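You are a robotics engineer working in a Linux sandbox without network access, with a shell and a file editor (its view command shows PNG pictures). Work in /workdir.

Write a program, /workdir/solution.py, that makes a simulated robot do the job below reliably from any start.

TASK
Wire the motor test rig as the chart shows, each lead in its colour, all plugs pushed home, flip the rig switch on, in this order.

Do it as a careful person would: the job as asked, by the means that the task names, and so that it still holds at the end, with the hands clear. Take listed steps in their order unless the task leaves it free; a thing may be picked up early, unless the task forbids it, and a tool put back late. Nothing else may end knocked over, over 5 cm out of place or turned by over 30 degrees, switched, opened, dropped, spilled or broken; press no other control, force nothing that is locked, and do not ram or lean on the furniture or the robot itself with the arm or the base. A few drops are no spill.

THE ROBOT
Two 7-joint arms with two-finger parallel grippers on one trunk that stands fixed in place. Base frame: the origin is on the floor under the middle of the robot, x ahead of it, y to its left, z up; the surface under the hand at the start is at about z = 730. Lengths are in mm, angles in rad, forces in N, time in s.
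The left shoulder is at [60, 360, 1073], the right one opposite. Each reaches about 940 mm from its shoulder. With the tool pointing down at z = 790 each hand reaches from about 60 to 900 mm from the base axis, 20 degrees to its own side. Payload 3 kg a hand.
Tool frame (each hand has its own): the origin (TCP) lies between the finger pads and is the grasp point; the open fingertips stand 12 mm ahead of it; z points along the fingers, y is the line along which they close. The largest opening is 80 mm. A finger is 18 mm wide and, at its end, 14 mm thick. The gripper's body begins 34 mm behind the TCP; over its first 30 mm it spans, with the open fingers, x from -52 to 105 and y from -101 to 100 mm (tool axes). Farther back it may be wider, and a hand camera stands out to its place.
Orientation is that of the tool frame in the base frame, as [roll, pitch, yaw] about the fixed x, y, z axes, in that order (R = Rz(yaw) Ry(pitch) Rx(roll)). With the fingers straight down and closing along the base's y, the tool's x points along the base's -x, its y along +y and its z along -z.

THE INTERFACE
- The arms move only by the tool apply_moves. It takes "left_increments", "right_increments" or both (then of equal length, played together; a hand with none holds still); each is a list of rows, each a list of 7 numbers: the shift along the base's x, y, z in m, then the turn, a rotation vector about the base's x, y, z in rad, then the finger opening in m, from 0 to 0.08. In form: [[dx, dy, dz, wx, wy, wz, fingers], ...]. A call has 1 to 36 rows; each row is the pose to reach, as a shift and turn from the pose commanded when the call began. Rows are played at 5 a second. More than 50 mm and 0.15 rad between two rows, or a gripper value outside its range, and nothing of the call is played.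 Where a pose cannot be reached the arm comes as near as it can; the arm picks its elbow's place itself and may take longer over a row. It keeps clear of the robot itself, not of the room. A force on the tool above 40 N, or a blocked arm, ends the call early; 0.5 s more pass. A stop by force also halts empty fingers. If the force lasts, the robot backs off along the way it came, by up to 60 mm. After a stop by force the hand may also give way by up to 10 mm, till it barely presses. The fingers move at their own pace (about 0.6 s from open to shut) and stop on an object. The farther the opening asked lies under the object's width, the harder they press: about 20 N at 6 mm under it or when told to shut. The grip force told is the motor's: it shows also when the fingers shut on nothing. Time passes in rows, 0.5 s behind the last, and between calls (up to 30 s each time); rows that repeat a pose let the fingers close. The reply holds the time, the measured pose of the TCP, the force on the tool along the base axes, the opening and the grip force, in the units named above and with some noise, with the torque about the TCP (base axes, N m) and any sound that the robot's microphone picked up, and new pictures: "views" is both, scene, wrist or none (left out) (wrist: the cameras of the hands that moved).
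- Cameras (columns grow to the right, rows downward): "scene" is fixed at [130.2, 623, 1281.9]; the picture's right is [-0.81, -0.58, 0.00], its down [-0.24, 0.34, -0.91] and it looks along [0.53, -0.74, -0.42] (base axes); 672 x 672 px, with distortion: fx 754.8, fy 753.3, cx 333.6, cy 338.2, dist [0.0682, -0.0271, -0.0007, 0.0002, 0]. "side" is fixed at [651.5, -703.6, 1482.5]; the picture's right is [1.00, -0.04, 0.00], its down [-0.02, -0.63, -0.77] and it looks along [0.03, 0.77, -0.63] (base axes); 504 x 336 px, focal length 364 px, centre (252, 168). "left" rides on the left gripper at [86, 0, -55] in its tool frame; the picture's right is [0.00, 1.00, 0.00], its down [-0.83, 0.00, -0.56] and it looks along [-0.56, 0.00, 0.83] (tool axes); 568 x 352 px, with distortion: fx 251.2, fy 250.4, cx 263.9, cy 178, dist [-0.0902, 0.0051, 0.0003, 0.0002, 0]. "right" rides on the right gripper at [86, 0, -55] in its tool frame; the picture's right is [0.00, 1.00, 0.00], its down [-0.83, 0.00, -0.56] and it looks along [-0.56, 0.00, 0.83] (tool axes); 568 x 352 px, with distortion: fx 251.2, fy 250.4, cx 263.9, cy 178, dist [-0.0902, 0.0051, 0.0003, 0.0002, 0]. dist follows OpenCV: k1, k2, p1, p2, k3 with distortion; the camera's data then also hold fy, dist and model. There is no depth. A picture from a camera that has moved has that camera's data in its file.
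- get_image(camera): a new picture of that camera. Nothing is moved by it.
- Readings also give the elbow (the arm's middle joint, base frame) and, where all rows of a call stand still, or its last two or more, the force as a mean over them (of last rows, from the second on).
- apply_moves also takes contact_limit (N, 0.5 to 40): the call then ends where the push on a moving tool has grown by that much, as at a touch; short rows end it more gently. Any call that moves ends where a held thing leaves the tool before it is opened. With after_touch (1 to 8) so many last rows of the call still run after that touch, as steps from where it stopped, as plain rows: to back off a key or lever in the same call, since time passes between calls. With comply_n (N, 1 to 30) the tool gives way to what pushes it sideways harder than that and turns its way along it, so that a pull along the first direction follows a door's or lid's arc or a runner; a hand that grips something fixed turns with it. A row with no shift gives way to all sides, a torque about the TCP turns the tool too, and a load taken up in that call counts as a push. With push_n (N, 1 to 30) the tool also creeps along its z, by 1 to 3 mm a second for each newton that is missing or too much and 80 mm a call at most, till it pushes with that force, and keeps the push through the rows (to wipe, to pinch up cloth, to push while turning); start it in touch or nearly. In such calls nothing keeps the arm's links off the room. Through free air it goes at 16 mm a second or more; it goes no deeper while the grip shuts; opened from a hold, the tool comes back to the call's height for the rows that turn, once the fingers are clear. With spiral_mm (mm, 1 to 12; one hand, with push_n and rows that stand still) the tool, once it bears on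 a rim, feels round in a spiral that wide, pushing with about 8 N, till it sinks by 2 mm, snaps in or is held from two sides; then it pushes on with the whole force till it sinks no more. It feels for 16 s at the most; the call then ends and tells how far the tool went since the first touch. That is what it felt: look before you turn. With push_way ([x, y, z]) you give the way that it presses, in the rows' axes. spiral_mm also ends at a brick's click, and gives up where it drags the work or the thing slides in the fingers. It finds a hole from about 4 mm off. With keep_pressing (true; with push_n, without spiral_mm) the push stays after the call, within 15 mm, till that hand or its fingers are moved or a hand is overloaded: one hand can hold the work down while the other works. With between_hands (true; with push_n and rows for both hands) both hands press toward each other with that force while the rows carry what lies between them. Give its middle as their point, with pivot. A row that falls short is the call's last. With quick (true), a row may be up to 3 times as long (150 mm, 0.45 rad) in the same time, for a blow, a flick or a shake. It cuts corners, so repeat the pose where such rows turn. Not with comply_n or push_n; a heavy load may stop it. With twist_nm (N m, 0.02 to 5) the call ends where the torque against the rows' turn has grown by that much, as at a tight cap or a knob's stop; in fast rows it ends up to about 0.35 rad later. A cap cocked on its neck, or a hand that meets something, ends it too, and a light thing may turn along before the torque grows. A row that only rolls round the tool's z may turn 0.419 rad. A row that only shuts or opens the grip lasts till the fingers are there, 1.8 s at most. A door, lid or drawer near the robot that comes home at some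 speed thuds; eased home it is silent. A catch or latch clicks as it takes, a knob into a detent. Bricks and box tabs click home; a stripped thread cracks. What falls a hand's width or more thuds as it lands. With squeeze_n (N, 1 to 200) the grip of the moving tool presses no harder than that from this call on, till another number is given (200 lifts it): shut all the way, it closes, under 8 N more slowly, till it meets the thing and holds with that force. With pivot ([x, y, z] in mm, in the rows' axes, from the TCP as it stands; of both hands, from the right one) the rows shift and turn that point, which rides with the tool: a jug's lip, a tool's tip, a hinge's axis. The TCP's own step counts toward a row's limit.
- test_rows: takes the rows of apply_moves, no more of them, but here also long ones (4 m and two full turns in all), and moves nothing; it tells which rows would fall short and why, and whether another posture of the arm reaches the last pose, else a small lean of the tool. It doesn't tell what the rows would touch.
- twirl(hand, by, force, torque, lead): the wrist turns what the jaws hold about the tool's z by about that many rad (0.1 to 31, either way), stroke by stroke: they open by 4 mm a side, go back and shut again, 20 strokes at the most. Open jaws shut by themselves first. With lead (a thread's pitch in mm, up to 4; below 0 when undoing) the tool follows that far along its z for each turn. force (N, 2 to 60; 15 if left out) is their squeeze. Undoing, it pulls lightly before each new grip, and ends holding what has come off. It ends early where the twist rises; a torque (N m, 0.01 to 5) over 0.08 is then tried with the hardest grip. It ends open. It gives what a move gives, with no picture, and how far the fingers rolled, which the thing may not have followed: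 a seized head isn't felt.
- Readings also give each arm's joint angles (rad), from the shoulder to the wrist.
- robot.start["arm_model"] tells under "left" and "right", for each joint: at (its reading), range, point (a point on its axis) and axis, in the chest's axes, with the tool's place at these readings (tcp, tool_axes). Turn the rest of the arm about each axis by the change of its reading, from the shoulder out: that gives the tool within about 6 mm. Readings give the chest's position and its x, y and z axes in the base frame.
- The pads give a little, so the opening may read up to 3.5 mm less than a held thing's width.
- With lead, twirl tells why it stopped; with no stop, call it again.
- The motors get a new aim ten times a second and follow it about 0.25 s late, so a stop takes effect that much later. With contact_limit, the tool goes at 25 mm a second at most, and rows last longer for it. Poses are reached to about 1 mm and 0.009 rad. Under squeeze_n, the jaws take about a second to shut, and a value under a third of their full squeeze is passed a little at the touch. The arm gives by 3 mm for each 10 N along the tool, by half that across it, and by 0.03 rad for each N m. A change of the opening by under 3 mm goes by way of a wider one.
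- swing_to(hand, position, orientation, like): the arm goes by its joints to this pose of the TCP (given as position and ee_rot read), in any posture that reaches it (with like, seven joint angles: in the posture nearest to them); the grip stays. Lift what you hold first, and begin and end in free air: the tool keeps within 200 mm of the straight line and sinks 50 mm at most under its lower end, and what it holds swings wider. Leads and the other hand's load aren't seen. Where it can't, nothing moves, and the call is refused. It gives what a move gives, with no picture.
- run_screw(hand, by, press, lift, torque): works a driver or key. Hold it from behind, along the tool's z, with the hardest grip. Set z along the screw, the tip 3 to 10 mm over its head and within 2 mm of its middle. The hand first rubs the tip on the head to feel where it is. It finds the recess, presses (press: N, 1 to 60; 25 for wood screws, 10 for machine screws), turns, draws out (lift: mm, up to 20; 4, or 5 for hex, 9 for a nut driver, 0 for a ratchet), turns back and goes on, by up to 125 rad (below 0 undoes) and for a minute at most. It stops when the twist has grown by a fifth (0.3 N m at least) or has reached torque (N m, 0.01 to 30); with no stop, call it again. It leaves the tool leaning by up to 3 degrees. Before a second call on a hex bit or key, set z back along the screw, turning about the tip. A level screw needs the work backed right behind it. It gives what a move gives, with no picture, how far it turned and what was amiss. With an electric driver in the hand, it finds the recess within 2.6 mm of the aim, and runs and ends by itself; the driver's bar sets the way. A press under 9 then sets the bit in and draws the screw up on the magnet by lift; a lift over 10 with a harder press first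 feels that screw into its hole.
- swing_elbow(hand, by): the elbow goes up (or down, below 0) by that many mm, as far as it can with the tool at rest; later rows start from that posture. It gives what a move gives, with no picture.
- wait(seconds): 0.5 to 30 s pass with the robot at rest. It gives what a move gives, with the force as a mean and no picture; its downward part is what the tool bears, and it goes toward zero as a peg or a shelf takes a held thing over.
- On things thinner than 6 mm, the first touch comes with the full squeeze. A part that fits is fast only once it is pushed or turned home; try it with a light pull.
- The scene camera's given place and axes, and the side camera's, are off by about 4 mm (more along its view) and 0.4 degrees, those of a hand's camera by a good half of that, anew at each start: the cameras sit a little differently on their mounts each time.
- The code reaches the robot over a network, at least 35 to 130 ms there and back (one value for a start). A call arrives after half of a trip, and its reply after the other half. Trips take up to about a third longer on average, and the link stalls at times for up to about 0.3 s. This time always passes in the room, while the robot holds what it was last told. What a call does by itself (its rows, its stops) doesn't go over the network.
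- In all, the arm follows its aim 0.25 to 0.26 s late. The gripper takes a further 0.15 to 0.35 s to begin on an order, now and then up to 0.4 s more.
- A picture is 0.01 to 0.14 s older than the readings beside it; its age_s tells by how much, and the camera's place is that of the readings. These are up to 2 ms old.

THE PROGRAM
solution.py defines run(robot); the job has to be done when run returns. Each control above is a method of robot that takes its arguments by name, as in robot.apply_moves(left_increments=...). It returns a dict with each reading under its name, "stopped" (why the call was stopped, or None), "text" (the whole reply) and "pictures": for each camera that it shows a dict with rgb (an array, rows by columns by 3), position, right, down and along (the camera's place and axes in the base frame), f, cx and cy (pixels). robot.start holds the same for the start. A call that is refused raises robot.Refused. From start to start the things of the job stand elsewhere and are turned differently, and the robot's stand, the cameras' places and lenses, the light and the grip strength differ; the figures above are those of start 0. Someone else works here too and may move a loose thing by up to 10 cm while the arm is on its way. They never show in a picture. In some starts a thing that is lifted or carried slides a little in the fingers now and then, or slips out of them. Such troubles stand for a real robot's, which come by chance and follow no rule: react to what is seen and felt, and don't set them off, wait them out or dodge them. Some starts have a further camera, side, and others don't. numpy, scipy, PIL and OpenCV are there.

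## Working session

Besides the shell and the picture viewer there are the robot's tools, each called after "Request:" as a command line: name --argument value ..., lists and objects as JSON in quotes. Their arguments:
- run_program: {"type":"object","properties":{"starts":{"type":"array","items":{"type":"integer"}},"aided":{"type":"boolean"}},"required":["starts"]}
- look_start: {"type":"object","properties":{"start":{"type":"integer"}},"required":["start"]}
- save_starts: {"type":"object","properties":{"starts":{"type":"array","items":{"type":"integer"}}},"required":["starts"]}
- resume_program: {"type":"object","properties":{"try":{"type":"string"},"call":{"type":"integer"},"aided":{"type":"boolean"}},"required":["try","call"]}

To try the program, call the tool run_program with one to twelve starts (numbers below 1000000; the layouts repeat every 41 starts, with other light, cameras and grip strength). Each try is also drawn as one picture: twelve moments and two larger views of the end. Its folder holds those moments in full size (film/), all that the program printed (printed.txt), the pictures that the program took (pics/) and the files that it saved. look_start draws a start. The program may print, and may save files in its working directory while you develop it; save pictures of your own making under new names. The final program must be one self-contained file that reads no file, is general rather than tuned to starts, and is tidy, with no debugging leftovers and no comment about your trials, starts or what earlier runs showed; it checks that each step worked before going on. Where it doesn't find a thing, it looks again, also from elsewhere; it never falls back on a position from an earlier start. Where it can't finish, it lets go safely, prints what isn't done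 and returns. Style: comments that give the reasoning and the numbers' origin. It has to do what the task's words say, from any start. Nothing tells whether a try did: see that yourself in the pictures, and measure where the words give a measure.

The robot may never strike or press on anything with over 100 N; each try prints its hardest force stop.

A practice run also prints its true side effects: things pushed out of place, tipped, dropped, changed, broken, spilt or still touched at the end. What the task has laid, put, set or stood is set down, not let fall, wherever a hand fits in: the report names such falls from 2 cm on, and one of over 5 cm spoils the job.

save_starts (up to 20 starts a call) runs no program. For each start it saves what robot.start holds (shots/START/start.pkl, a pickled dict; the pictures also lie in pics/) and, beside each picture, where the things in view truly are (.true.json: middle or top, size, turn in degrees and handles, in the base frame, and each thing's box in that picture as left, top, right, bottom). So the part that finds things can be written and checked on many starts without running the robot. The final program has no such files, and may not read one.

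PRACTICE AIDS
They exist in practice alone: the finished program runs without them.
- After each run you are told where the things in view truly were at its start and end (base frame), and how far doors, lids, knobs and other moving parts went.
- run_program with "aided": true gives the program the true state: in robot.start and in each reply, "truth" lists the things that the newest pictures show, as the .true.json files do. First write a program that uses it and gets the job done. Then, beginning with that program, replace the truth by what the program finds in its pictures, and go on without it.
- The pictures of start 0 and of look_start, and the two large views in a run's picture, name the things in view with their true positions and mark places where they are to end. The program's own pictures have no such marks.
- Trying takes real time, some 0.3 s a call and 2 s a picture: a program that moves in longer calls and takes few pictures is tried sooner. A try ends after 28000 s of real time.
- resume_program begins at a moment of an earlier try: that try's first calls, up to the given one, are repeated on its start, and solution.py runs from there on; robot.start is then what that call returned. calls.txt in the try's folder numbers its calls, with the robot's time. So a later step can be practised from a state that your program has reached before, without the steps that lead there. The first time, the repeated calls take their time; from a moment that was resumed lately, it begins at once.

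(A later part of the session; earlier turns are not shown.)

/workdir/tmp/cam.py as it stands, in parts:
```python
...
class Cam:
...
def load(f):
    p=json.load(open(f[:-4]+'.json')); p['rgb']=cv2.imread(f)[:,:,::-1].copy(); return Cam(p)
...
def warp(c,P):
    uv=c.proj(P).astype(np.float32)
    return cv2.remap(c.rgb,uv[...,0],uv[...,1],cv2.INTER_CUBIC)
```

Request:
run_program --starts '[10,1,2]' --aided true

```text
start 10: the program ran to its end; ended at 316 s after 149 calls; force stops 4, the hardest at 40 N; side effects: none; picture: runs/005_start10/film.png
truly, at the start (base frame, mm): red test lead middle [541.0, 169.0, 733.0]; red test plug middle [621.0, 226.0, 736.0], turned 112.0 degrees; red test plug middle [638.0, 184.0, 736.0], turned 112.0 degrees; black test lead middle [542.0, 79.0, 733.0]; black test plug middle [641.0, 79.0, 736.0], turned 77.0 degrees; black test plug middle [631.0, 35.0, 736.0], turned 77.0 degrees; green test lead middle [468.0, -4.0, 733.0]; green test plug middle [566.0, 9.0, 736.0], turned 84.0 degrees; green test plug middle [561.0, -36.0, 736.0], turned 84.0 degrees; yellow test lead middle [515.0, -131.0, 733.0]; yellow test plug middle [604.0, -91.0, 736.0], turned 101.0 degrees; yellow test plug middle [613.0, -136.0, 736.0], turned 101.0 degrees; blue test lead middle [443.0, -237.0, 733.0]; blue test plug middle [514.0, -170.0, 736.0], turned 120.0 degrees; blue test plug middle [537.0, -210.0, 736.0], turned 120.0 degrees; rig switch middle [720.0, 157.0, 813.0], slid to 0.0 (shut 0.0, open 10.0)
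truly, at the end (base frame, mm): red test lead middle [565.0, 156.0, 751.0]; red test plug middle [662.0, 170.0, 783.0], turned 89.0 degrees; red test plug middle [644.0, 183.0, 736.0], turned 127.0 degrees; black test lead middle [560.0, 42.0, 749.0]; black test plug middle [640.0, 81.0, 736.0], turned 91.0 degrees; black test plug middle [662.0, 35.0, 783.0], turned 91.0 degrees; green test lead middle [632.0, -25.0, 769.0]; green test plug middle [662.0, -77.0, 783.0], turned 90.0 degrees; green test plug middle [656.0, 1.0, 736.0], turned 165.0 degrees; yellow test lead middle [575.0, -73.0, 761.0]; yellow test plug middle [662.0, -5.0, 783.0], turned 89.0 degrees; yellow test plug middle [662.0, -136.0, 783.0], turned 90.0 degrees; blue test lead middle [578.0, -126.0, 768.0]; blue test plug middle [662.0, -41.0, 783.0], turned 91.0 degrees; blue test plug middle [662.0, -208.0, 783.0], turned 90.0 degrees; rig switch middle [720.0, 147.0, 813.0], slid to 10.0 (shut 0.0, open 10.0)
truly, parts that move: rig switch slides from 0 (shut) to 10 (open) mm: 0 at the start, 0 to 10 on the way, 10 at the end
 pose now lies on the row's line, as far along as the tool got None [0.129, 0.576, 0.143, 2.107, -0.473, 0.305, 0.761]
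276.3 grip left [636.8 180.8 797.2] err [-0.3 -1.6  0.5] [ 0.002 -0.002  0.002] F [-2.5, -2.4, 2.1] g 0.0 20.1 None None [0.145, 0.574, 0.131, 2.107, -0.48, 0.305, 0.778]
   in hand [([-8.0, 99.0, 0.0], 0, 91)]
295.1 push left [634.8  71.  791.8] err [23.9 -6.1  4.1] [ 0.018 -0.001  0.002] F [-1.8, -2.3, -0.4] g 8.7 0.8 stopped in row 11 (left hand): the force on the tool passed its limit at 40 N (the readings are from after the stop); the commanded pose is now the measured one None [0.311, 0.712, 0.15, 1.843, -0.461, 0.456, 0.817]
    ['the left tool went since the first touch: [-0.1, -5.3, 5.0]', 'stops so far: 4, the hardest at 40 N', 'stopped in row 11 (left hand): the force on the tool passed its limit at 40 N (the readings are from after the stop); the commanded pose is now the measured one']
   after [([-8.0, 99.0, 0.0], 0, 91), ([-26.0, 112.0, -47.0], 36, 90)]
302.8 push left [720. 179. 823.] err [ 0.9 -0.9  0.5] [ 0.003  0.002 -0.004] F [-1.0, -0.2, -0.3] g 0.1 20.5 None None [0.14, 0.674, 0.119, 1.866, -0.431, 0.34, 0.606]
304.0 push left [720. 177. 823.] err [ 1.  -0.8  0.5] [ 0.003  0.002 -0.004] F [0.6, 0.2, -0.6] g 0.1 20.1 None None [0.145, 0.675, 0.119, 1.864, -0.431, 0.342, 0.609]
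305.2 push left [720. 175. 823.] err [ 0.4 -0.6  0.6] [ 0.003  0.002 -0.004] F [0.9, 0.8, 0.3] g 0.1 20.2 None None [0.148, 0.675, 0.117, 1.864, -0.433, 0.342, 0.613]
306.4 push left [720. 173. 823.] err [ 0.4 -0.9 -0.4] [ 0.003  0.002 -0.004] F [-0.5, -0.6, 0.0] g 0.1 20.5 None None [0.152, 0.679, 0.117, 1.861, -0.433, 0.344, 0.616]
307.6 push left [720. 171. 823.] err [ 1.1 -1.2 -0.6] [ 0.003  0.002 -0.004] F [0.0, -0.2, -0.3] g 0.1 20.8 None None [0.155, 0.682, 0.115, 1.855, -0.433, 0.346, 0.62]
308.8 push left [720. 169. 823.] err [ 0.9 -1.3  0.3] [ 0.003  0.002 -0.004] F [0.1, 1.1, -0.5] g 0.1 20.6 None None [0.159, 0.681, 0.115, 1.854, -0.431, 0.349, 0.621]
310.0 push left [720. 167. 823.] err [ 1.4 -1.1  0.6] [ 0.003  0.002 -0.004] F [1.1, 3.0, 0.8] g 0.1 19.9 None None [0.162, 0.682, 0.115, 1.85, -0.431, 0.353, 0.625]
311.2 push left [720. 165. 823.] err [1.4 0.8 0.6] [ 0.003  0.002 -0.003] F [2.1, 3.1, -0.9] g 0.1 20.3 None None [0.166, 0.682, 0.113, 1.85, -0.433, 0.353, 0.627]
312.4 push left [720. 163. 823.] err [1.4 2.6 0.6] [ 0.004  0.001 -0.   ] F [0.5, 7.0, 0.3] g 0.1 20.4 None None [0.168, 0.682, 0.11, 1.848, -0.433, 0.354, 0.63]

start 1: the program ran to its end; ended at 325 s after 149 calls; force stops 1, the hardest at 40 N; side effects: none; picture: runs/005_start1/film.png
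truly, at the start (base frame, mm): red test lead middle [621.0, 121.0, 733.0]; red test plug middle [703.0, 173.0, 736.0], turned 110.0 degrees; red test plug middle [720.0, 132.0, 736.0], turned 105.0 degrees; black test lead middle [633.0, 80.0, 734.0]; black test plug middle [730.0, 58.0, 736.0], turned 65.0 degrees; black test plug middle [708.0, 17.0, 736.0], turned 65.0 degrees; green test lead middle [630.0, -20.0, 733.0]; green test plug middle [722.0, -55.0, 736.0], turned 55.0 degrees; green test plug middle [696.0, -93.0, 736.0], turned 55.0 degrees; yellow test lead middle [569.0, -207.0, 733.0]; yellow test plug middle [655.0, -160.0, 736.0], turned 105.0 degrees; yellow test plug middle [667.0, -205.0, 736.0], turned 105.0 degrees; blue test lead middle [621.0, -291.0, 733.0]; blue test plug middle [716.0, -269.0, 736.0], turned 89.0 degrees; blue test plug middle [716.0, -315.0, 736.0], turned 89.0 degrees; rig switch middle [820.0, 107.0, 813.0], slid to 0.0 (shut 0.0, open 10.0)
truly, at the end (base frame, mm): red test lead middle [662.0, 90.0, 758.0]; red test plug middle [762.0, 120.0, 783.0], turned 90.0 degrees; red test plug middle [724.0, 131.0, 736.0], turned 142.0 degrees; black test lead middle [659.0, 22.0, 752.0]; black test plug middle [741.0, 63.0, 736.0], turned 81.0 degrees; black test plug middle [762.0, -15.0, 783.0], turned 90.0 degrees; green test lead middle [693.0, -173.0, 794.0]; green test plug middle [762.0, -127.0, 783.0], turned 90.0 degrees; green test plug middle [762.0, -222.0, 783.0], turned 91.0 degrees; yellow test lead middle [674.0, -120.0, 763.0]; yellow test plug middle [762.0, -55.0, 783.0], turned 90.0 degrees; yellow test plug middle [762.0, -186.0, 783.0], turned 90.0 degrees; blue test lead middle [666.0, -243.0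, 751.0]; blue test plug middle [744.0, -270.0, 736.0], turned 53.0 degrees; blue test plug middle [762.0, -258.0, 783.0], turned 91.0 degrees; rig switch middle [820.0, 97.0, 813.0], slid to 10.0 (shut 0.0, open 10.0)
truly, parts that move: rig switch slides from 0 (shut) to 10 (open) mm: 0 at the start, 0 to 10 on the way, 10 at the end
.002 -0.001 -0.   ] F [-5.3, 0.8, -3.0] g 21.9 0.0 None None [0.476, 0.977, -0.04, 1.335, -0.094, 0.651, 0.527]
307.6 after left [749.   31.7 853.6] err [3.1 1.9 3.9] [-0.002 -0.006  0.003] F [0.3, -0.3, -0.4] g 21.9 0.0 None None [0.485, 0.84, -0.04, 1.414, -0.094, 0.705, 0.529]
   after [([-8.0, 99.0, 0.0], 0, 91), ([-46.0, 110.0, -47.0], -127, 90)]
309.0 sw left [820. 132. 880.] err [3.  1.5 4. ] [ 0.002 -0.007 -0.001] F [-0.3, -0.6, -0.6] g 0.0 29.5 None None [0.337, 0.86, -0.051, 1.342, -0.089, 0.649, 0.37]
310.8 sw left [820. 132. 823.] err [4.4 3.3 5.3] [ 0.002 -0.009 -0.001] F [-0.3, 0.3, 0.3] g 0.0 29.0 None None [0.337, 0.962, -0.056, 1.312, -0.091, 0.576, 0.38]
311.9 push left [820. 129. 823.] err [3.7 2.8 4.2] [ 0.003 -0.009 -0.001] F [0.4, -0.4, -0.5] g 0.0 29.1 None None [0.342, 0.967, -0.056, 1.307, -0.093, 0.578, 0.386]
313.1 push left [820. 127. 823.] err [3.7 2.6 4.4] [ 0.002 -0.009 -0.001] F [-0.4, 0.2, -0.5] g 0.0 29.2 None None [0.344, 0.969, -0.058, 1.304, -0.093, 0.579, 0.387]
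314.2 push left [820. 125. 823.] err [3.6 2.5 5.8] [ 0.002 -0.009 -0.001] F [1.1, 0.5, -1.3] g 0.0 29.8 None None [0.347, 0.967, -0.058, 1.302, -0.093, 0.583, 0.391]
315.4 push left [820. 123. 823.] err [3.6 3.  4.7] [ 0.003 -0.009 -0.001] F [0.2, 0.1, 0.9] g 0.0 29.4 None None [0.349, 0.97, -0.058, 1.299, -0.093, 0.583, 0.393]
316.5 push left [820. 121. 823.] err [3.5 2.8 4.8] [ 0.003 -0.009 -0.001] F [-0.1, -0.3, 1.3] g 0.0 29.7 None None [0.353, 0.974, -0.058, 1.292, -0.093, 0.586, 0.396]
317.7 push left [820. 119. 823.] err [3.8 3.2 4.8] [ 0.003 -0.009 -0.001] F [1.1, 0.3, 0.3] g 0.0 29.6 None None [0.354, 0.976, -0.059, 1.288, -0.094, 0.588, 0.398]
318.8 push left [820. 117. 823.] err [4.2 2.1 4.6] [ 0.003 -0.009 -0.001] F [0.2, 1.6, 0.6] g 0.0 29.0 None None [0.358, 0.981, -0.059, 1.279, -0.094, 0.592, 0.401]
319.9 push left [820. 115. 823.] err [3.7 2.9 4.4] [ 0.003 -0.009 -0.001] F [-1.3, 1.1, 0.6] g 0.0 30.0 None None [0.36, 0.981, -0.059, 1.278, -0.094, 0.593, 0.403]
321.1 push left [820. 113. 823.] err [3.3 3.5 4.7] [ 0.003 -0.009  0.002] F [1.4, 1.8, 0.3] g 0.0 29.6 None None [0.363, 0.981, -0.061, 1.279, -0.094, 0.593, 0.408]
322.0 sw left [820. 132. 880.] err [3.1 2.2 5. ] [ 0.002 -0.007 -0.001] F [0.1, 0.4, -0.2] g 0.0 29.4 None None [0.339, 0.859, -0.054, 1.346, -0.089, 0.648, 0.372]
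325.2  left [ 430  430 1000] err [2.2 2.1 4.4] [-0.004 -0.012 -0.001] F [0.4, 0.0, -0.8] g 80.2 0.1 None None [-0.007, -0.442, -0.19, 2.704, -0.099, 0.864, -0.115]

start 2: the program ran to its end; ended at 299 s after 142 calls; force stops 7, the hardest at 60 N; side effects: rig yellow lead is still touched; picture: runs/005_start2/film.png
truly, at the start (base frame, mm): red test lead middle [400.0, 193.0, 734.0]; red test plug middle [494.0, 224.0, 736.0], turned 98.0 degrees; red test plug middle [497.0, 183.0, 736.0], turned 94.0 degrees; black test lead middle [342.0, 116.0, 733.0]; black test plug middle [437.0, 141.0, 736.0], turned 93.0 degrees; black test plug middle [438.0, 93.0, 736.0], turned 90.0 degrees; green test lead middle [428.0, 146.0, 733.0]; green test plug middle [525.0, 126.0, 736.0], turned 66.0 degrees; green test plug middle [505.0, 85.0, 736.0], turned 65.0 degrees; yellow test lead middle [355.0, -54.0, 733.0]; yellow test plug middle [452.0, -39.0, 736.0], turned 86.0 degrees; yellow test plug middle [448.0, -85.0, 736.0], turned 86.0 degrees; blue test lead middle [395.0, -170.0, 733.0]; blue test plug middle [483.0, -129.0, 736.0], turned 102.0 degrees; blue test plug middle [493.0, -174.0, 736.0], turned 102.0 degrees; rig switch middle [620.0, 207.0, 813.0], slid to 0.0 (shut 0.0, open 10.0)
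truly, at the end (base frame, mm): red test lead middle [463.0, 190.0, 747.0]; red test plug middle [562.0, 220.0, 783.0], turned 90.0 degrees; red test plug middle [542.0, 115.0, 736.0], turned 64.0 degrees; black test lead middle [400.0, -77.0, 734.0]; black test plug middle [466.0, -14.0, 736.0], turned -36.0 degrees; black test plug middle [484.0, -30.0, 737.0], turned -67.0 degrees; green test lead middle [458.0, -83.0, 748.0]; green test plug middle [523.0, 11.0, 736.0], turned 125.0 degrees; green test plug middle [562.0, -122.0, 783.0], turned 90.0 degrees; yellow test lead middle [493.0, -79.0, 806.0]; yellow test plug middle [542.0, -20.0, 738.0], turned 114.0 degrees; yellow test plug middle [561.0, -87.0, 784.0], turned 92.0 degrees; blue test lead middle [470.0, -100.0, 757.0]; blue test plug middle [551.0, -29.0, 781.0], turned 93.0 degrees; blue test plug middle [562.0, -158.0, 783.0], turned 90.0 degrees; rig switch middle [620.0, 197.0, 813.0], slid to 10.0 (shut 0.0, open 10.0)
truly, parts that move: rig switch slides from 0 (shut) to 10 (open) mm: 0 at the start, 0 to 10 on the way, 10 at the end
s much as was asked; the commanded pose now lies on the row's line, as far along as the tool got None [0.229, 0.559, 0.052, 2.361, -0.993, 0.028, 0.918]
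260.8 grip left [513.  153.  748.4] err [-0.9  0.   1.3] [-0.002  0.004 -0.002] F [-1.7, 0.2, 2.6] g 10.4 23.5 None None [0.175, 0.559, 0.101, 2.368, -0.969, 0.037, 0.871]
   in hand [([-8.0, 99.0, 0.0], 0, 91), ([-30.0, 0.0, -5.0], -2, 90)]
279.9 push left [534.8 121.  791.8] err [24.6 -3.4  3.3] [-0.004  0.055 -0.   ] F [-2.4, 0.0, 1.0] g 10.2 22.6 stopped in row 11 (left hand): it sank and bears again, or is held from two sides; the commanded pose is now the measured one None [0.105, 0.517, 0.293, 2.236, -0.628, 0.326, 0.941]
    ['the left tool went since the first touch: [18.3, -3.0, 4.3]', 'stops so far: 7, the hardest at 60 N', 'stopped in row 11 (left hand): it sank and bears again, or is held from two sides; the commanded pose is now the measured one']
   after [([-8.0, 99.0, 0.0], 0, 91), ([-28.0, -6.0, -47.0], -26, 90)]
286.8 push left [620. 229. 823.] err [ 0.6 -0.4 -0.3] [-0.003  0.002  0.001] F [0.7, -0.5, 0.4] g 0.0 17.7 None None [-0.002, 0.468, 0.157, 2.258, -0.707, 0.164, 0.813]
288.0 push left [620. 227. 823.] err [ 1.6 -0.4 -1.3] [-0.003  0.002  0.001] F [0.5, 0.7, 0.2] g 0.0 18.0 None None [0.003, 0.471, 0.155, 2.253, -0.707, 0.164, 0.817]
289.1 push left [620. 225. 823.] err [ 0.6 -0.2 -1. ] [-0.002  0.003 -0.   ] F [0.7, 1.0, -0.8] g 0.0 17.5 None None [0.009, 0.469, 0.154, 2.253, -0.709, 0.166, 0.822]
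290.3 push left [620. 223. 823.] err [ 0.7 -0.5  0. ] [-0.002  0.002  0.   ] F [0.2, 0.3, -0.8] g 0.0 17.5 None None [0.012, 0.468, 0.155, 2.253, -0.707, 0.169, 0.824]
291.4 push left [620. 221. 823.] err [ 0.2  0.4 -1. ] [-0.003  0.002  0.001] F [-0.5, 0.7, 0.3] g 0.0 17.6 None None [0.017, 0.469, 0.152, 2.253, -0.709, 0.168, 0.829]
292.6 push left [620. 219. 823.] err [ 0.   0.2 -1. ] [-0.002  0.002  0.001] F [0.7, 0.5, -0.2] g 0.0 18.4 None None [0.023, 0.471, 0.152, 2.251, -0.709, 0.168, 0.834]
293.7 push left [620. 217. 823.] err [-0.1  0.2 -1. ] [-0.002  0.002  0.001] F [0.3, -0.5, 0.9] g 0.0 17.7 None None [0.028, 0.471, 0.15, 2.25, -0.709, 0.169, 0.838]
294.9 push left [620. 215. 823.] err [ 0.   1.3 -0.7] [0.001 0.003 0.002] F [-0.2, 3.9, -1.9] g 0.0 17.7 None None [0.031, 0.471, 0.15, 2.248, -0.709, 0.175, 0.841]
296.0 push left [620. 213. 823.] err [ 0.   3.1 -0.7] [0.001 0.003 0.002] F [-1.8, 7.4, -0.7] g 0.0 17.9 None None [0.031, 0.471, 0.15, 2.248, -0.709, 0.175, 0.841]
```

```bash
cd /workdir; sed -e 's/the commanded pose.*got//' -e 's/\[[-0-9., ]*\]$//' runs/005_start10/printed.txt | cut -c1-330 | head -64
```

```text
{'stopped': None, 'text': 'left hand would fall short: row 1 (row 1: the arm is stretched; short by 235.0 mm and 0.0 rad; no clear posture reaches the last pose from here)', 'left hand would fall short': 'row 1 (row 1: the arm is stretched; short by 235.0 mm and 0.0 rad; no clear posture reaches the last pose from here)', 'truth
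{'stopped': None, 'text': 'every row is in reach', 'every row is in reach': '', 'truth': [{'name': 'red test lead', 'centre': [541.0, 169.0, 733.0], 'corners': [[479.0, 156.0, 732.0], [495.0, 129.0, 732.0], [618.0, 176.0, 736.0], [601.0, 218.0, 736.0]], 'top_z': 736.0}, {'name': 'red test plug', 'centre': [621.0, 226.0, 736.0], 
green [([-104.0, -148.0, 736.0], -6, 90), ([-109.0, -193.0, 736.0], -6, 90)]
43.2 grip right [559.3   9.7 744.4] err [ 0.6 -0.8  1. ] [-0.001  0.001  0.002] F [-0.6, 1.2, 0.9] g 10.2 26.0 None None 
   in hand [([-30.0, -2.0, 0.0], 0, 91)]
53.2 push right [634.8 -77.  791.8] err [22.8 -0.1  0.8] [-0.002  0.02   0.006] F [0.1, 0.4, -0.6] g 10.2 26.0 stopped in row 11 (right hand): it sank and bears again, or is held from two sides; the commanded pose is now the measured one snap 
    ['the right tool went since the first touch: [6.1, 0.0, 0.5]', 'heard: snap', 'stopped in row 11 (right hand): it sank and bears again, or is held from two sides; the commanded pose is now the measured one']
   after [([-8.0, 0.0, 0.0], 0, 90), ([-69.0, 54.0, -47.0], 70, 90)]
green [([-69.0, -180.0, 736.0], 70, 90)]
66.5 down right [595.8 -27.3 744.4] err [-0.  -0.1  4.8] [-0.004 -0.008 -0.005] F [-1.5, 0.3, 2.6] g 23.8 0.0 stopped in row 7 (right hand): the force on the tool changed by as much as was asked;  None 
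67.8 grip right [595.8 -27.4 749.2] err [ 0.9 -0.4  4.2] [0.001 0.002 0.001] F [-0.2, 0.7, 3.9] g 0.0 20.3 stopped in row 3 (right hand): the force on the tool passed its limit at 40 N (the readings are from after the stop); the commanded pose is now the measured one None 
   in hand [([-8.0, 95.0, 0.0], 0, 91)]
85.3 push right [ 634.8 -172.   791.8] err [24.  -3.   2.7] [ 0.015 -0.001 -0.002] F [0.5, -0.8, -0.4] g 0.0 20.4 stopped in row 11 (right hand): the force on the tool passed its limit at 40 N (the readings are from after the stop); the commanded pose is now the measured one None 
    ['the right tool went since the first touch: [-0.1, -3.0, 3.7]', 'stops so far: 2, the hardest at 40 N', 'stopped in row 11 (right hand): the force on the tool passed its limit at 40 N (the readings are from after the stop); the commanded pose is now the measured one']
   after [([-8.0, 95.0, 0.0], 0, 91), ([-65.0, 158.0, -47.0], 68, 90)]
yellow [([-66.0, -248.0, 736.0], 11, 90), ([-57.0, -293.0, 736.0], 11, 90)]
98.9 grip right [ 606.4 -137.3  744.4] err [-0.5 -1.1  0. ] [-0.005  0.002 -0.004] F [-0.3, 0.5, 0.6] g 10.2 26.5 None None 
   in hand [([-27.0, -1.0, 1.0], 0, 90)]
108.4 push right [ 634.8 -136.   791.8] err [20.9  0.1  0.3] [-0.008  0.022 -0.   ] F [-2.9, 0.0, -0.8] g 10.2 26.3 stopped in row 11 (right hand): it sank and bears again, or is held from two sides; the commanded pose is now the measured one snap 
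    ['the right tool went since the first touch: [6.2, 0.2, 0.2]', 'heard: snap', 'stops so far: 2, the hardest at 40 N', 'stopped in row 11 (right hand): it sank and bears again, or is held from two sides; the commanded pose is now the measured one']
   after [([-53.0, 66.0, -47.0], 27, 90), ([-8.0, 0.0, 0.0], 0, 90)]
yellow [([-53.0, -227.0, 736.0], 27, 90)]
122.7 grip right [610.7 -72.3 744.4] err [ 0.  -0.1  2.1] [-0.007 -0.006 -0.002] F [0.5, 0.7, 5.3] g 10.3 25.7 None None 
   in hand [([-27.0, 0.0, -2.0], 0, 90), ([-8.0, -131.0, 0.0], 0, 91)]
131.8 push right [634.8  -5.  791.8] err [18.3 -0.4  2.5] [0.003 0.019 0.007] F [1.4, 0.6, -0.8] g 10.3 26.5 stopped in row 11 (right hand): it sank and bears again, or is held from two sides; the commanded pose is now the measured one snap 
    ['the right tool went since the first touch: [14.2, -0.6, 1.8]', 'heard: snap', 'stops so far: 2, the hardest at 40 N', 'stopped in row 11 (right hand): it sank and bears again, or is held from two sides; the commanded pose is now the measured one']
   after [([-8.0, 0.0, 0.0], 0, 90), ([-8.0, -131.0, 0.0], 0, 91)]
blue [([-156.0, -327.0, 736.0], 29, 90), ([-133.0, -367.0, 736.0], 29, 90)]
145.5 grip right [ 531.2 -213.4  744.4] err [ 0.2  0.6 -0.5] [-0.    -0.001  0.004] F [-0.4, -0.2, 0.2] g 10.4 25.7 None None 
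   in hand [([-30.0, 0.0, 1.0], 0, 90)]
155.2 push right [ 634.8 -208.   791.8] err [21.6  0.1 -0.4] [-0.005  0.013  0.001] F [-1.2, 0.4, -2.0] g 10.4 25.8 stopped in row 11 (right hand): it sank and bears again, or is held from two sides; the commanded pose is now the measured one snap 
    ['the right tool went since the first touch: [6.0, 0.0, 0.1]', 'heard: snap', 'stops so far: 2, the hardest at 40 N', 'stopped in row 11 (right hand): it sank and bears again, or is held from two sides; the commanded pose is now the measured one']
   after [([-157.0, 77.0, -47.0], 86, 90), ([-8.0, 0.0, 0.0], 0, 90)]
blue [([-157.0, -288.0, 736.0], 86, 90)]
170.7 grip right [ 512.5 -137.7  744.4] err [ 0.3 -0.5 -0.7] [-0.003 -0.001  0.005] F [0.2, -0.2, -0.3] g 10.9 26.5 None None 
   in hand [([-28.0, 0.0, 1.0], 0, 90), ([-8.0, -167.0, 0.0], 0, 90)]
182.0 push right [634.8 -41.  791.8] err [20.8 -0.1 -0.8] [-0.002  0.018 -0.004] F [-1.9, -0.1, 0.3] g 10.4 26.3 stopped in row 11 (right hand): it sank and bears again, or is held from two sides; the commanded pose is now the measured one snap 
    ['the right tool went since the first touch: [9.8, 0.0, 0.4]', 'heard: snap', 'stops so far: 2, the hardest at 40 N', 'stopped in row 11 (right hand): it sank and bears again, or is held from two sides; the commanded pose is now the measured one']
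   after [([-8.0, 0.0, 0.0], 0, 89), ([-8.0, -167.0, 0.0], 0, 90)]
black [([-29.0, -78.0, 736.0], -13, 90), ([-39.0, -122.0, 736.0], -13, 90)]
200.2 grip left [624.4  36.5 744.4] err [-1.6  0.8  1.9] [-0.004 -0.     0.002] F [0.5, -0.6, 1.9] g 10.1 26.2 None None 
   in hand [([-28.0, 2.0, -2.0], 0, 90)]
208.8 push left [634.8  35.  791.8] err [19.7  0.6  2.7] [-0.003  0.022 -0.014] F [-1.0, -0.1, -0.9] g 10.1 26.0 stopped in row 11 (left hand): it sank and bears again, or is held from two sides; the commanded pose is now the measured one snap 
    ['the left tool went since the first touch: [14.0, -0.2, 1.7]', 'heard: snap', 'stops so far: 2, the hardest at 40 N', 'stopped in row 11 (left hand): it sank and bears again, or is held from two sides; the commanded pose is now the measured one']
   after [([-29.0, 45.0, -47.0], -9, 90), ([-8.0, 0.0, 0.0], 0, 90)]
black [([-29.0, -77.0, 736.0], -9, 90)]
221.5 down left [634.3  80.9 744.4] err [ 0.1 -0.7  9.6] [ 0.002  0.001 -0.002] F [-0.8, -0.4, 0.2] g 24.1 0.1 stopped in row 7 (left hand): the force on the tool changed by as much as was asked;  None 
222.7 grip left [634.4  80.2 754. ] err [0.5 0.7 1.5] [ 0.002  0.001 -0.002] F [-0.7, -0.2, 2.2] g 0.2 19.9 None None 
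   in hand [([-8.0, -99.0, 0.0], 0, 90)]
239.8 push left [634.8 134.  791.8] err [23.9  0.6  3.6] [ 0.002 -0.001  0.004] F [-3.7, 2.4, 2.2] g 0.2 19.7 stopped in row 11 (left hand): the force on the tool passed its limit at 40 N (the readings are from after the stop); the commanded pose is now the measured one None 
    ['the left tool went since the first touch: [-0.1, 0.9, 3.9]', 'stops so far: 3, the hardest at 40 N', 'stopped in row 11 (left hand): the force on the tool passed its limit at 40 N (the readings are from after the stop); the commanded pose is now the measured one']
   after [([-30.0, -53.0, -47.0], -2, 90), ([-8.0, -99.0, 0.0], 0, 90)]
red [([-49.0, 69.0, 736.0], 22, 90), ([-32.0, 27.0, 736.0], 22, 90)]
254.6 grip left [614.6 223.8 744.4] err [ 0.6 -0.9 -0.7] [-0.001 -0.001  0.002] F [-0.9, 1.5, 0.2] g 10.5 26.0 None None 
   in hand [([-30.0, -1.0, 1.0], 0, 90)]
264.1 push left [634.8 170.  791.8] err [21.5 -0.1 -0.9] [-0.002  0.01  -0.007] F [-2.6, 1.4, -0.3] g 10.5 26.2 stopped in row 11 (left hand): it sank and bears again, or is held from two sides; the commanded pose is now the measured one snap 
    ['the left tool went since the first touch: [6.3, 0.2, 0.2]', 'heard: snap', 'stops so far: 3, the hardest at 40 N', 'stopped in row 11 (left hand): it sank and bears again, or is held from two sides; the commanded pose is now the measured one']
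   after [([-8.0, 0.0, 0.0], 0, 90), ([-26.0, 11.0, -47.0], 33, 90)]
red [([-26.0, 24.0, 736.0], 33, 90)]
275.1 down left [637.3 180.4 744.4] err [-0.5  0.4 52.8] [-0.004  0.003 -0.004] F [-1.2, 0.0, 2.2] g 23.2 0.0 stopped in row 4 (left hand): the force on the tool changed by as much as was asked;  None 
276.3 grip left [636.8 180.8 797.2] err [-0.3 -1.6  0.5] [ 0.002 -0.002  0.002] F [-2.5, -2.4, 2.1] g 0.0 20.1 None None 
   in hand [([-8.0, 99.0, 0.0], 0, 91)]
295.1 push left [634.8  71.  791.8] err [23.9 -6.1  4.1] [ 0.018 -0.001  0.002] F [-1.8, -2.3, -0.4] g 8.7 0.8 stopped in row 11 (left hand): the force on the tool passed its limit at 40 N (the readings are from after the stop); the commanded pose is now the measured one None 
    ['the left tool went since the first touch: [-0.1, -5.3, 5.0]', 'stops so far: 4, the hardest at 40 N', 'stopped in row 11 (left hand): the force on the tool passed its limit at 40 N (the readings are from after the stop); the commanded pose is now the measured one']
```

View /workdir/runs/005_start10/film.png

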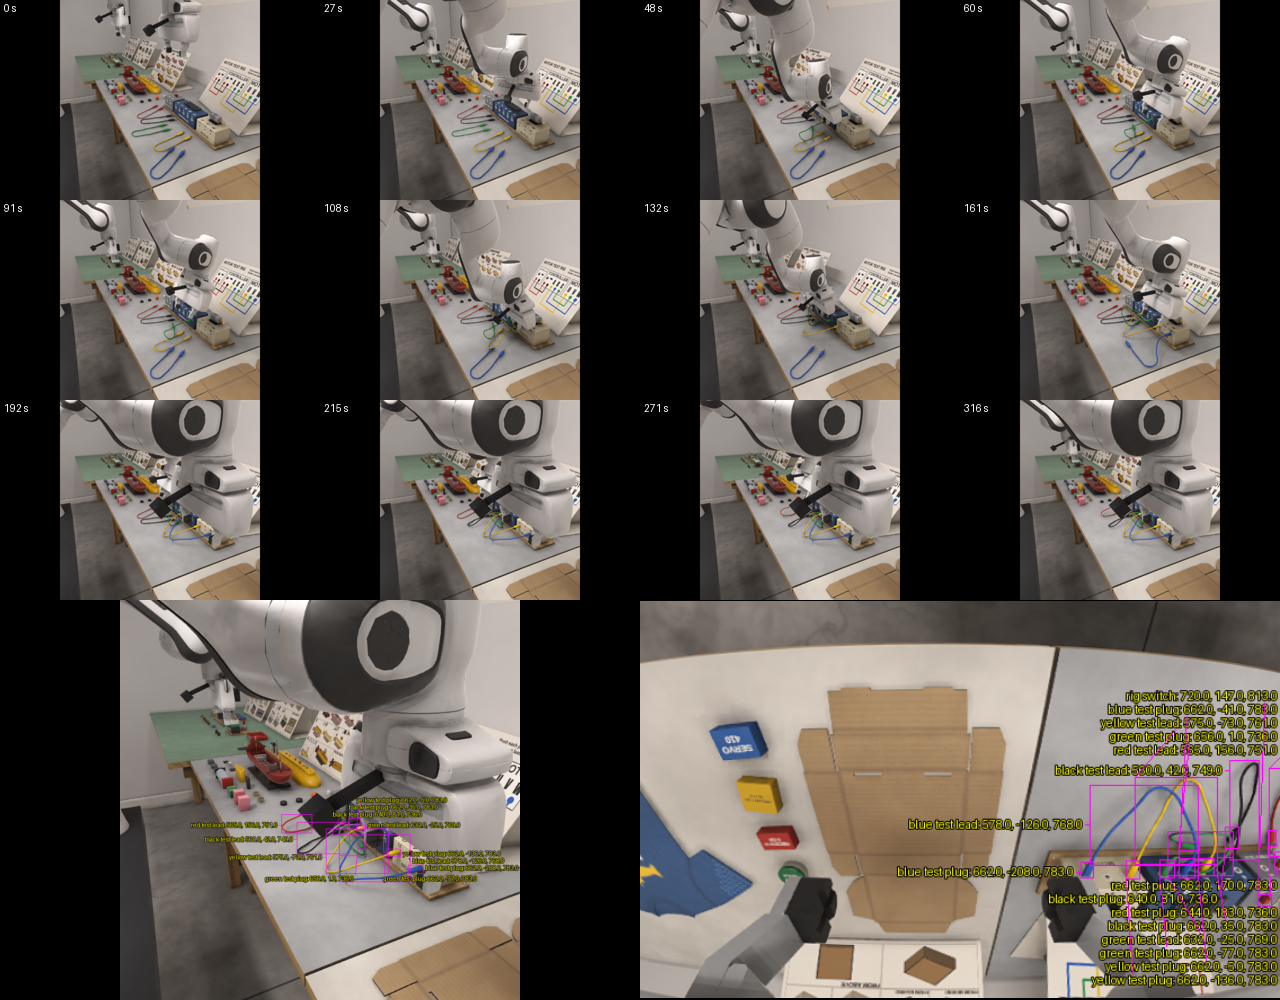

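```bash
cd /workdir; cat > tmp/tagged.py <<'E'
import sys,pickle,cv2,numpy as np
run,tag,cols,sc=sys.argv[1],sys.argv[2].split(','),int(sys.argv[3]),float(sys.argv[4])
sl=eval('slice('+sys.argv[5]+')') if len(sys.argv)>5 else slice(None)
L=[r for r in pickle.load(open(run+'/log.pkl','rb')) if r['tag'] in tag][sl]
ims=[]
for r in L:
    im=r['pictures'][r['hand']]['rgb'][::-1,::-1,::-1].copy()
    im=cv2.resize(im,None,fx=sc,fy=sc,interpolation=cv2.INTER_CUBIC if sc>1 else cv2.INTER_AREA)
    cv2.putText(im,f"{r['t']} {r['tag']} {r['hand']}",(5,15),0,.5,(0,255,255),1); ims.append(im)
while len(ims)%cols: ims.append(ims[0]*0)
cv2.imwrite('tmp/a.png',np.vstack([np.hstack(ims[i:i+cols]) for i in range(0,len(ims),cols)]))
E
python3 tmp/tagged.py runs/005_start10 survey 4 0.88
```

```text
(no output)
```

View /workdir/tmp/a.png

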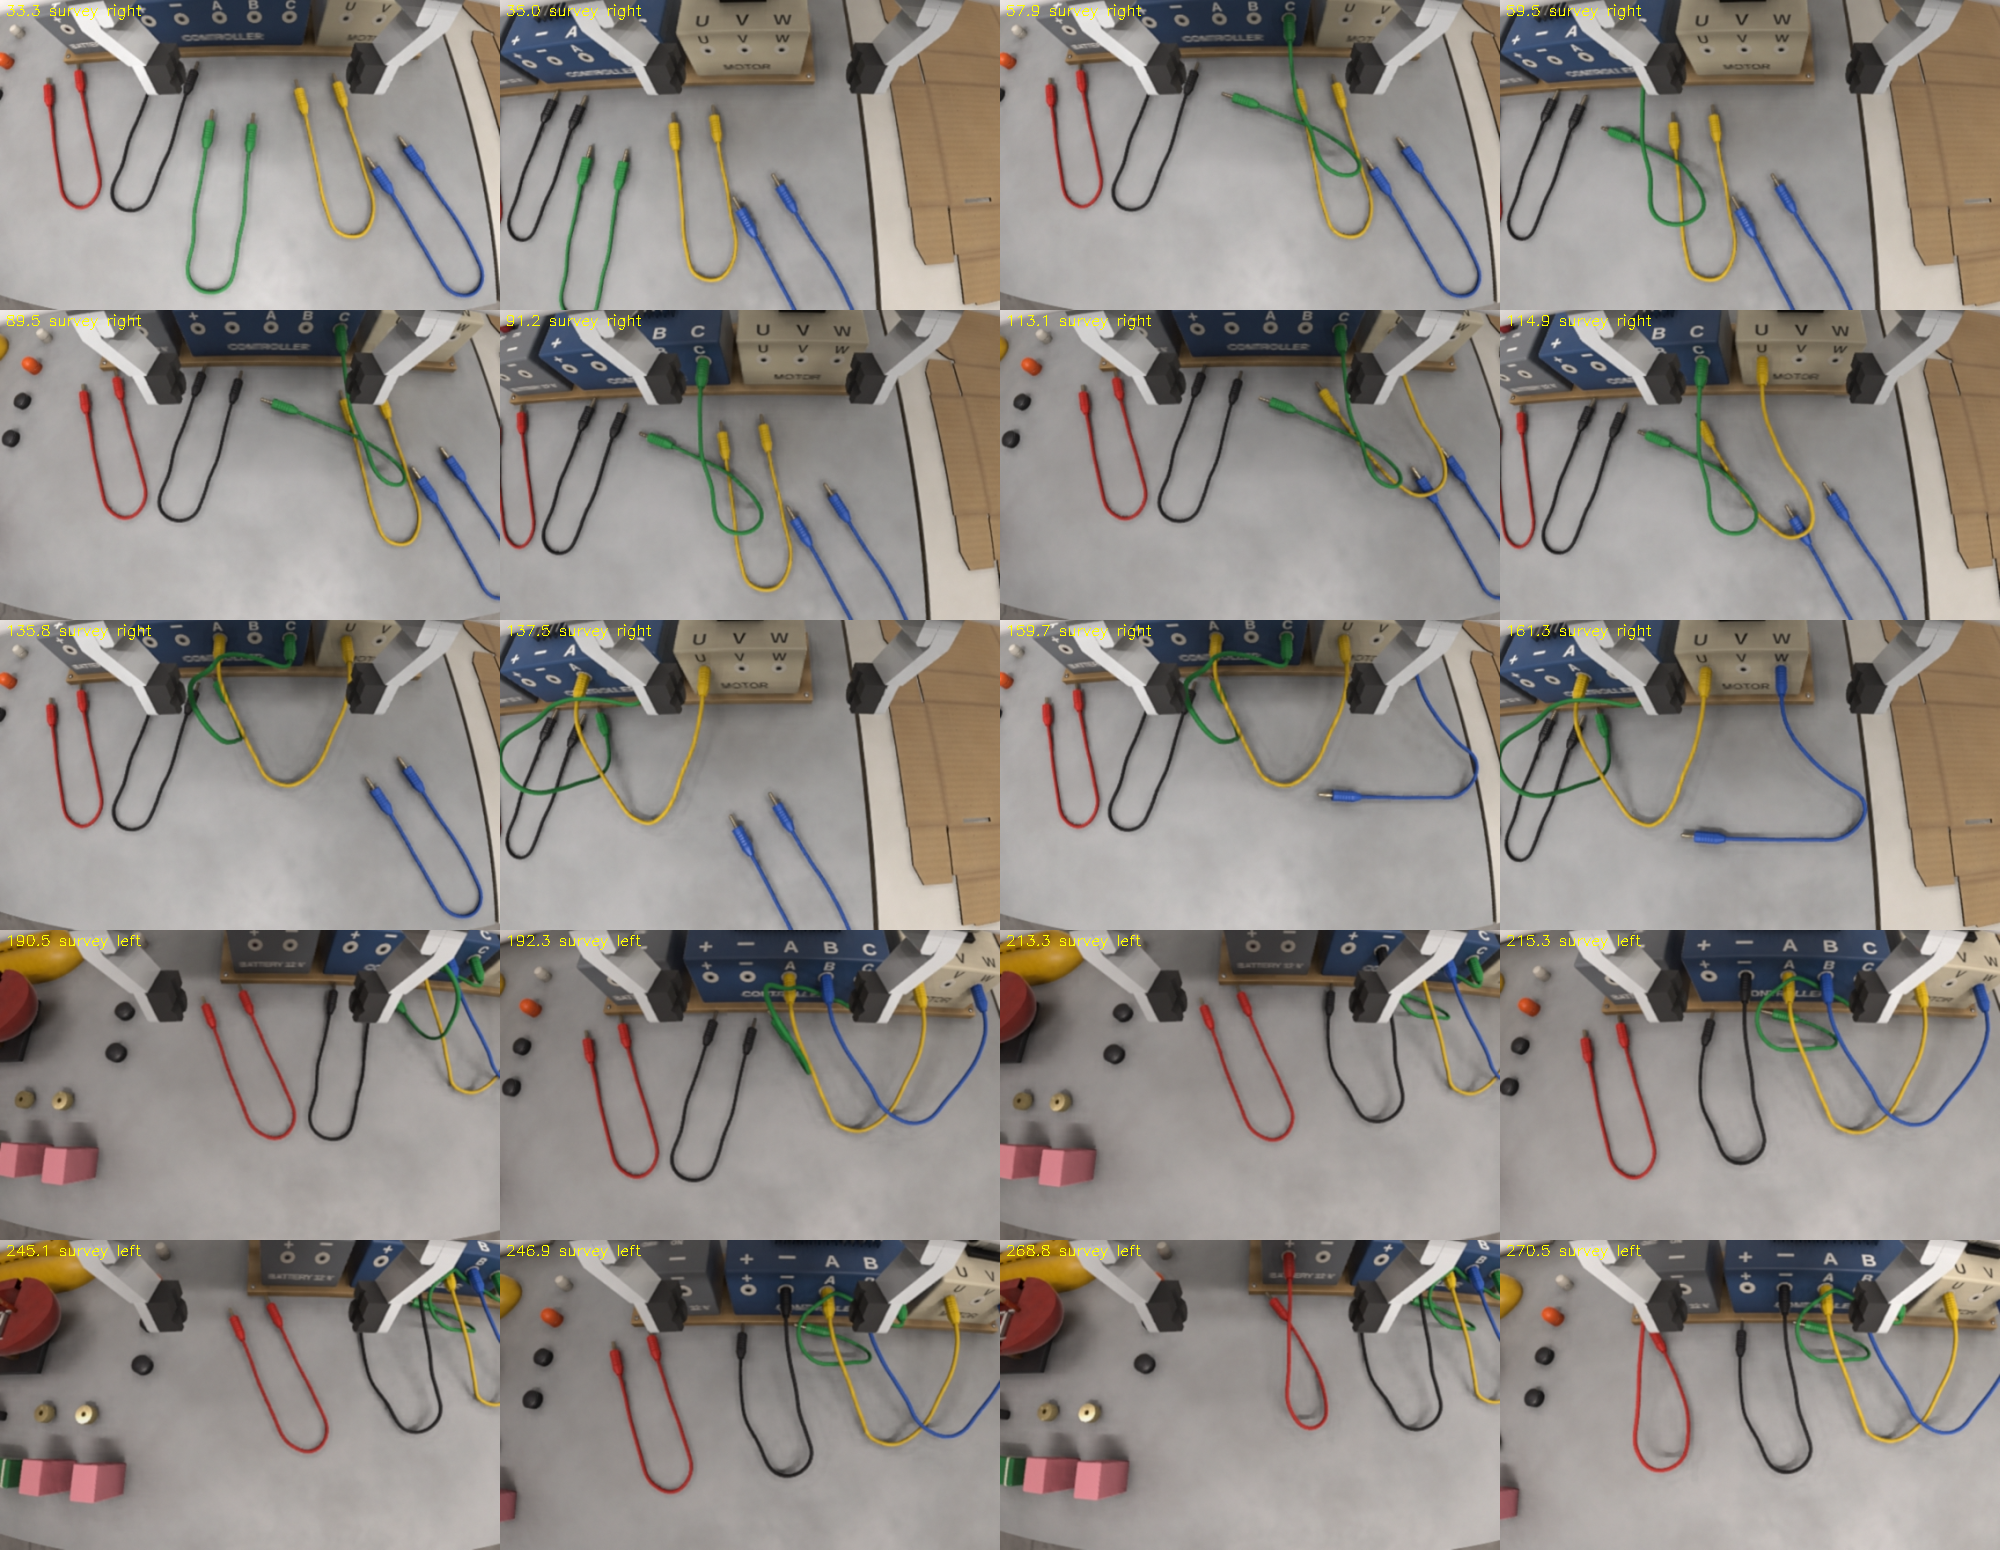

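```bash
cd /workdir; python3 - <<'E'
import sys; sys.path.insert(0,'tmp')
from cam import *
L=pickle.load(open('runs/005_start10/log.pkl','rb'))
ov=[r for r in L if r['tag']=='over']
out=[]
for r in ov:
    c=Cam(r['pictures'][r['hand']])
    Y,X=np.meshgrid(np.arange(400,-600,-1.),np.arange(150,-400,-1.))
    w=warp(c,np.stack([X+670,Y+157,np.full_like(X,730)],-1)).copy()
    for k in range(-400,151,50):
        cv2.line(w,(0,150-k),(1000,150-k),(0,200,255),1); cv2.putText(w,str(k),(0,150-k),0,.4,(255,0,0))
    for k in range(-600,401,50):
        cv2.line(w,(400-k,0),(400-k,550),(0,200,255),1); cv2.putText(w,str(k),(400-k,545),0,.4,(255,0,0))
    out.append(w)
top=np.hstack(out)
import json
tiles=[]
for i in (0,1,2,4,13,20,31,38,8,16,22,33,34,14,29,39):
    s=pickle.load(open(f'shots/{i}/start.pkl','rb')); c=Cam(s['pictures']['scene'])
    th=json.load(open(f'shots/{i}/pics/000_scene.true.json'))['things']
    o=[x for x in th if 'switch' in x['name']][0]['centre']
    y0={22:-60,33:-60,34:-60,16:-60,29:-60,14:-20,31:-20}.get(i,110)
    Y,X=np.meshgrid(np.arange(y0,y0-300,-.6),np.arange(0,-330,-.9)[:1] if 0 else np.arange(-20,-320,-.6))
    w=warp(c,np.stack([X+o[0]-50,Y+o[1],np.full_like(X,734)],-1))[:500,:500].copy(); cv2.putText(w,str(i),(5,25),0,.8,(255,0,0),2); tiles.append(w)
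cv2.imwrite('tmp/a.png',top[:,:,::-1])
cv2.imwrite('tmp/b.png',cv2.resize(np.vstack([np.hstack(tiles[k:k+4]) for k in range(0,16,4)]),None,fx=.8,fy=.8,interpolation=cv2.INTER_AREA)[:,:,::-1])
E
```

```text
(no output)
```

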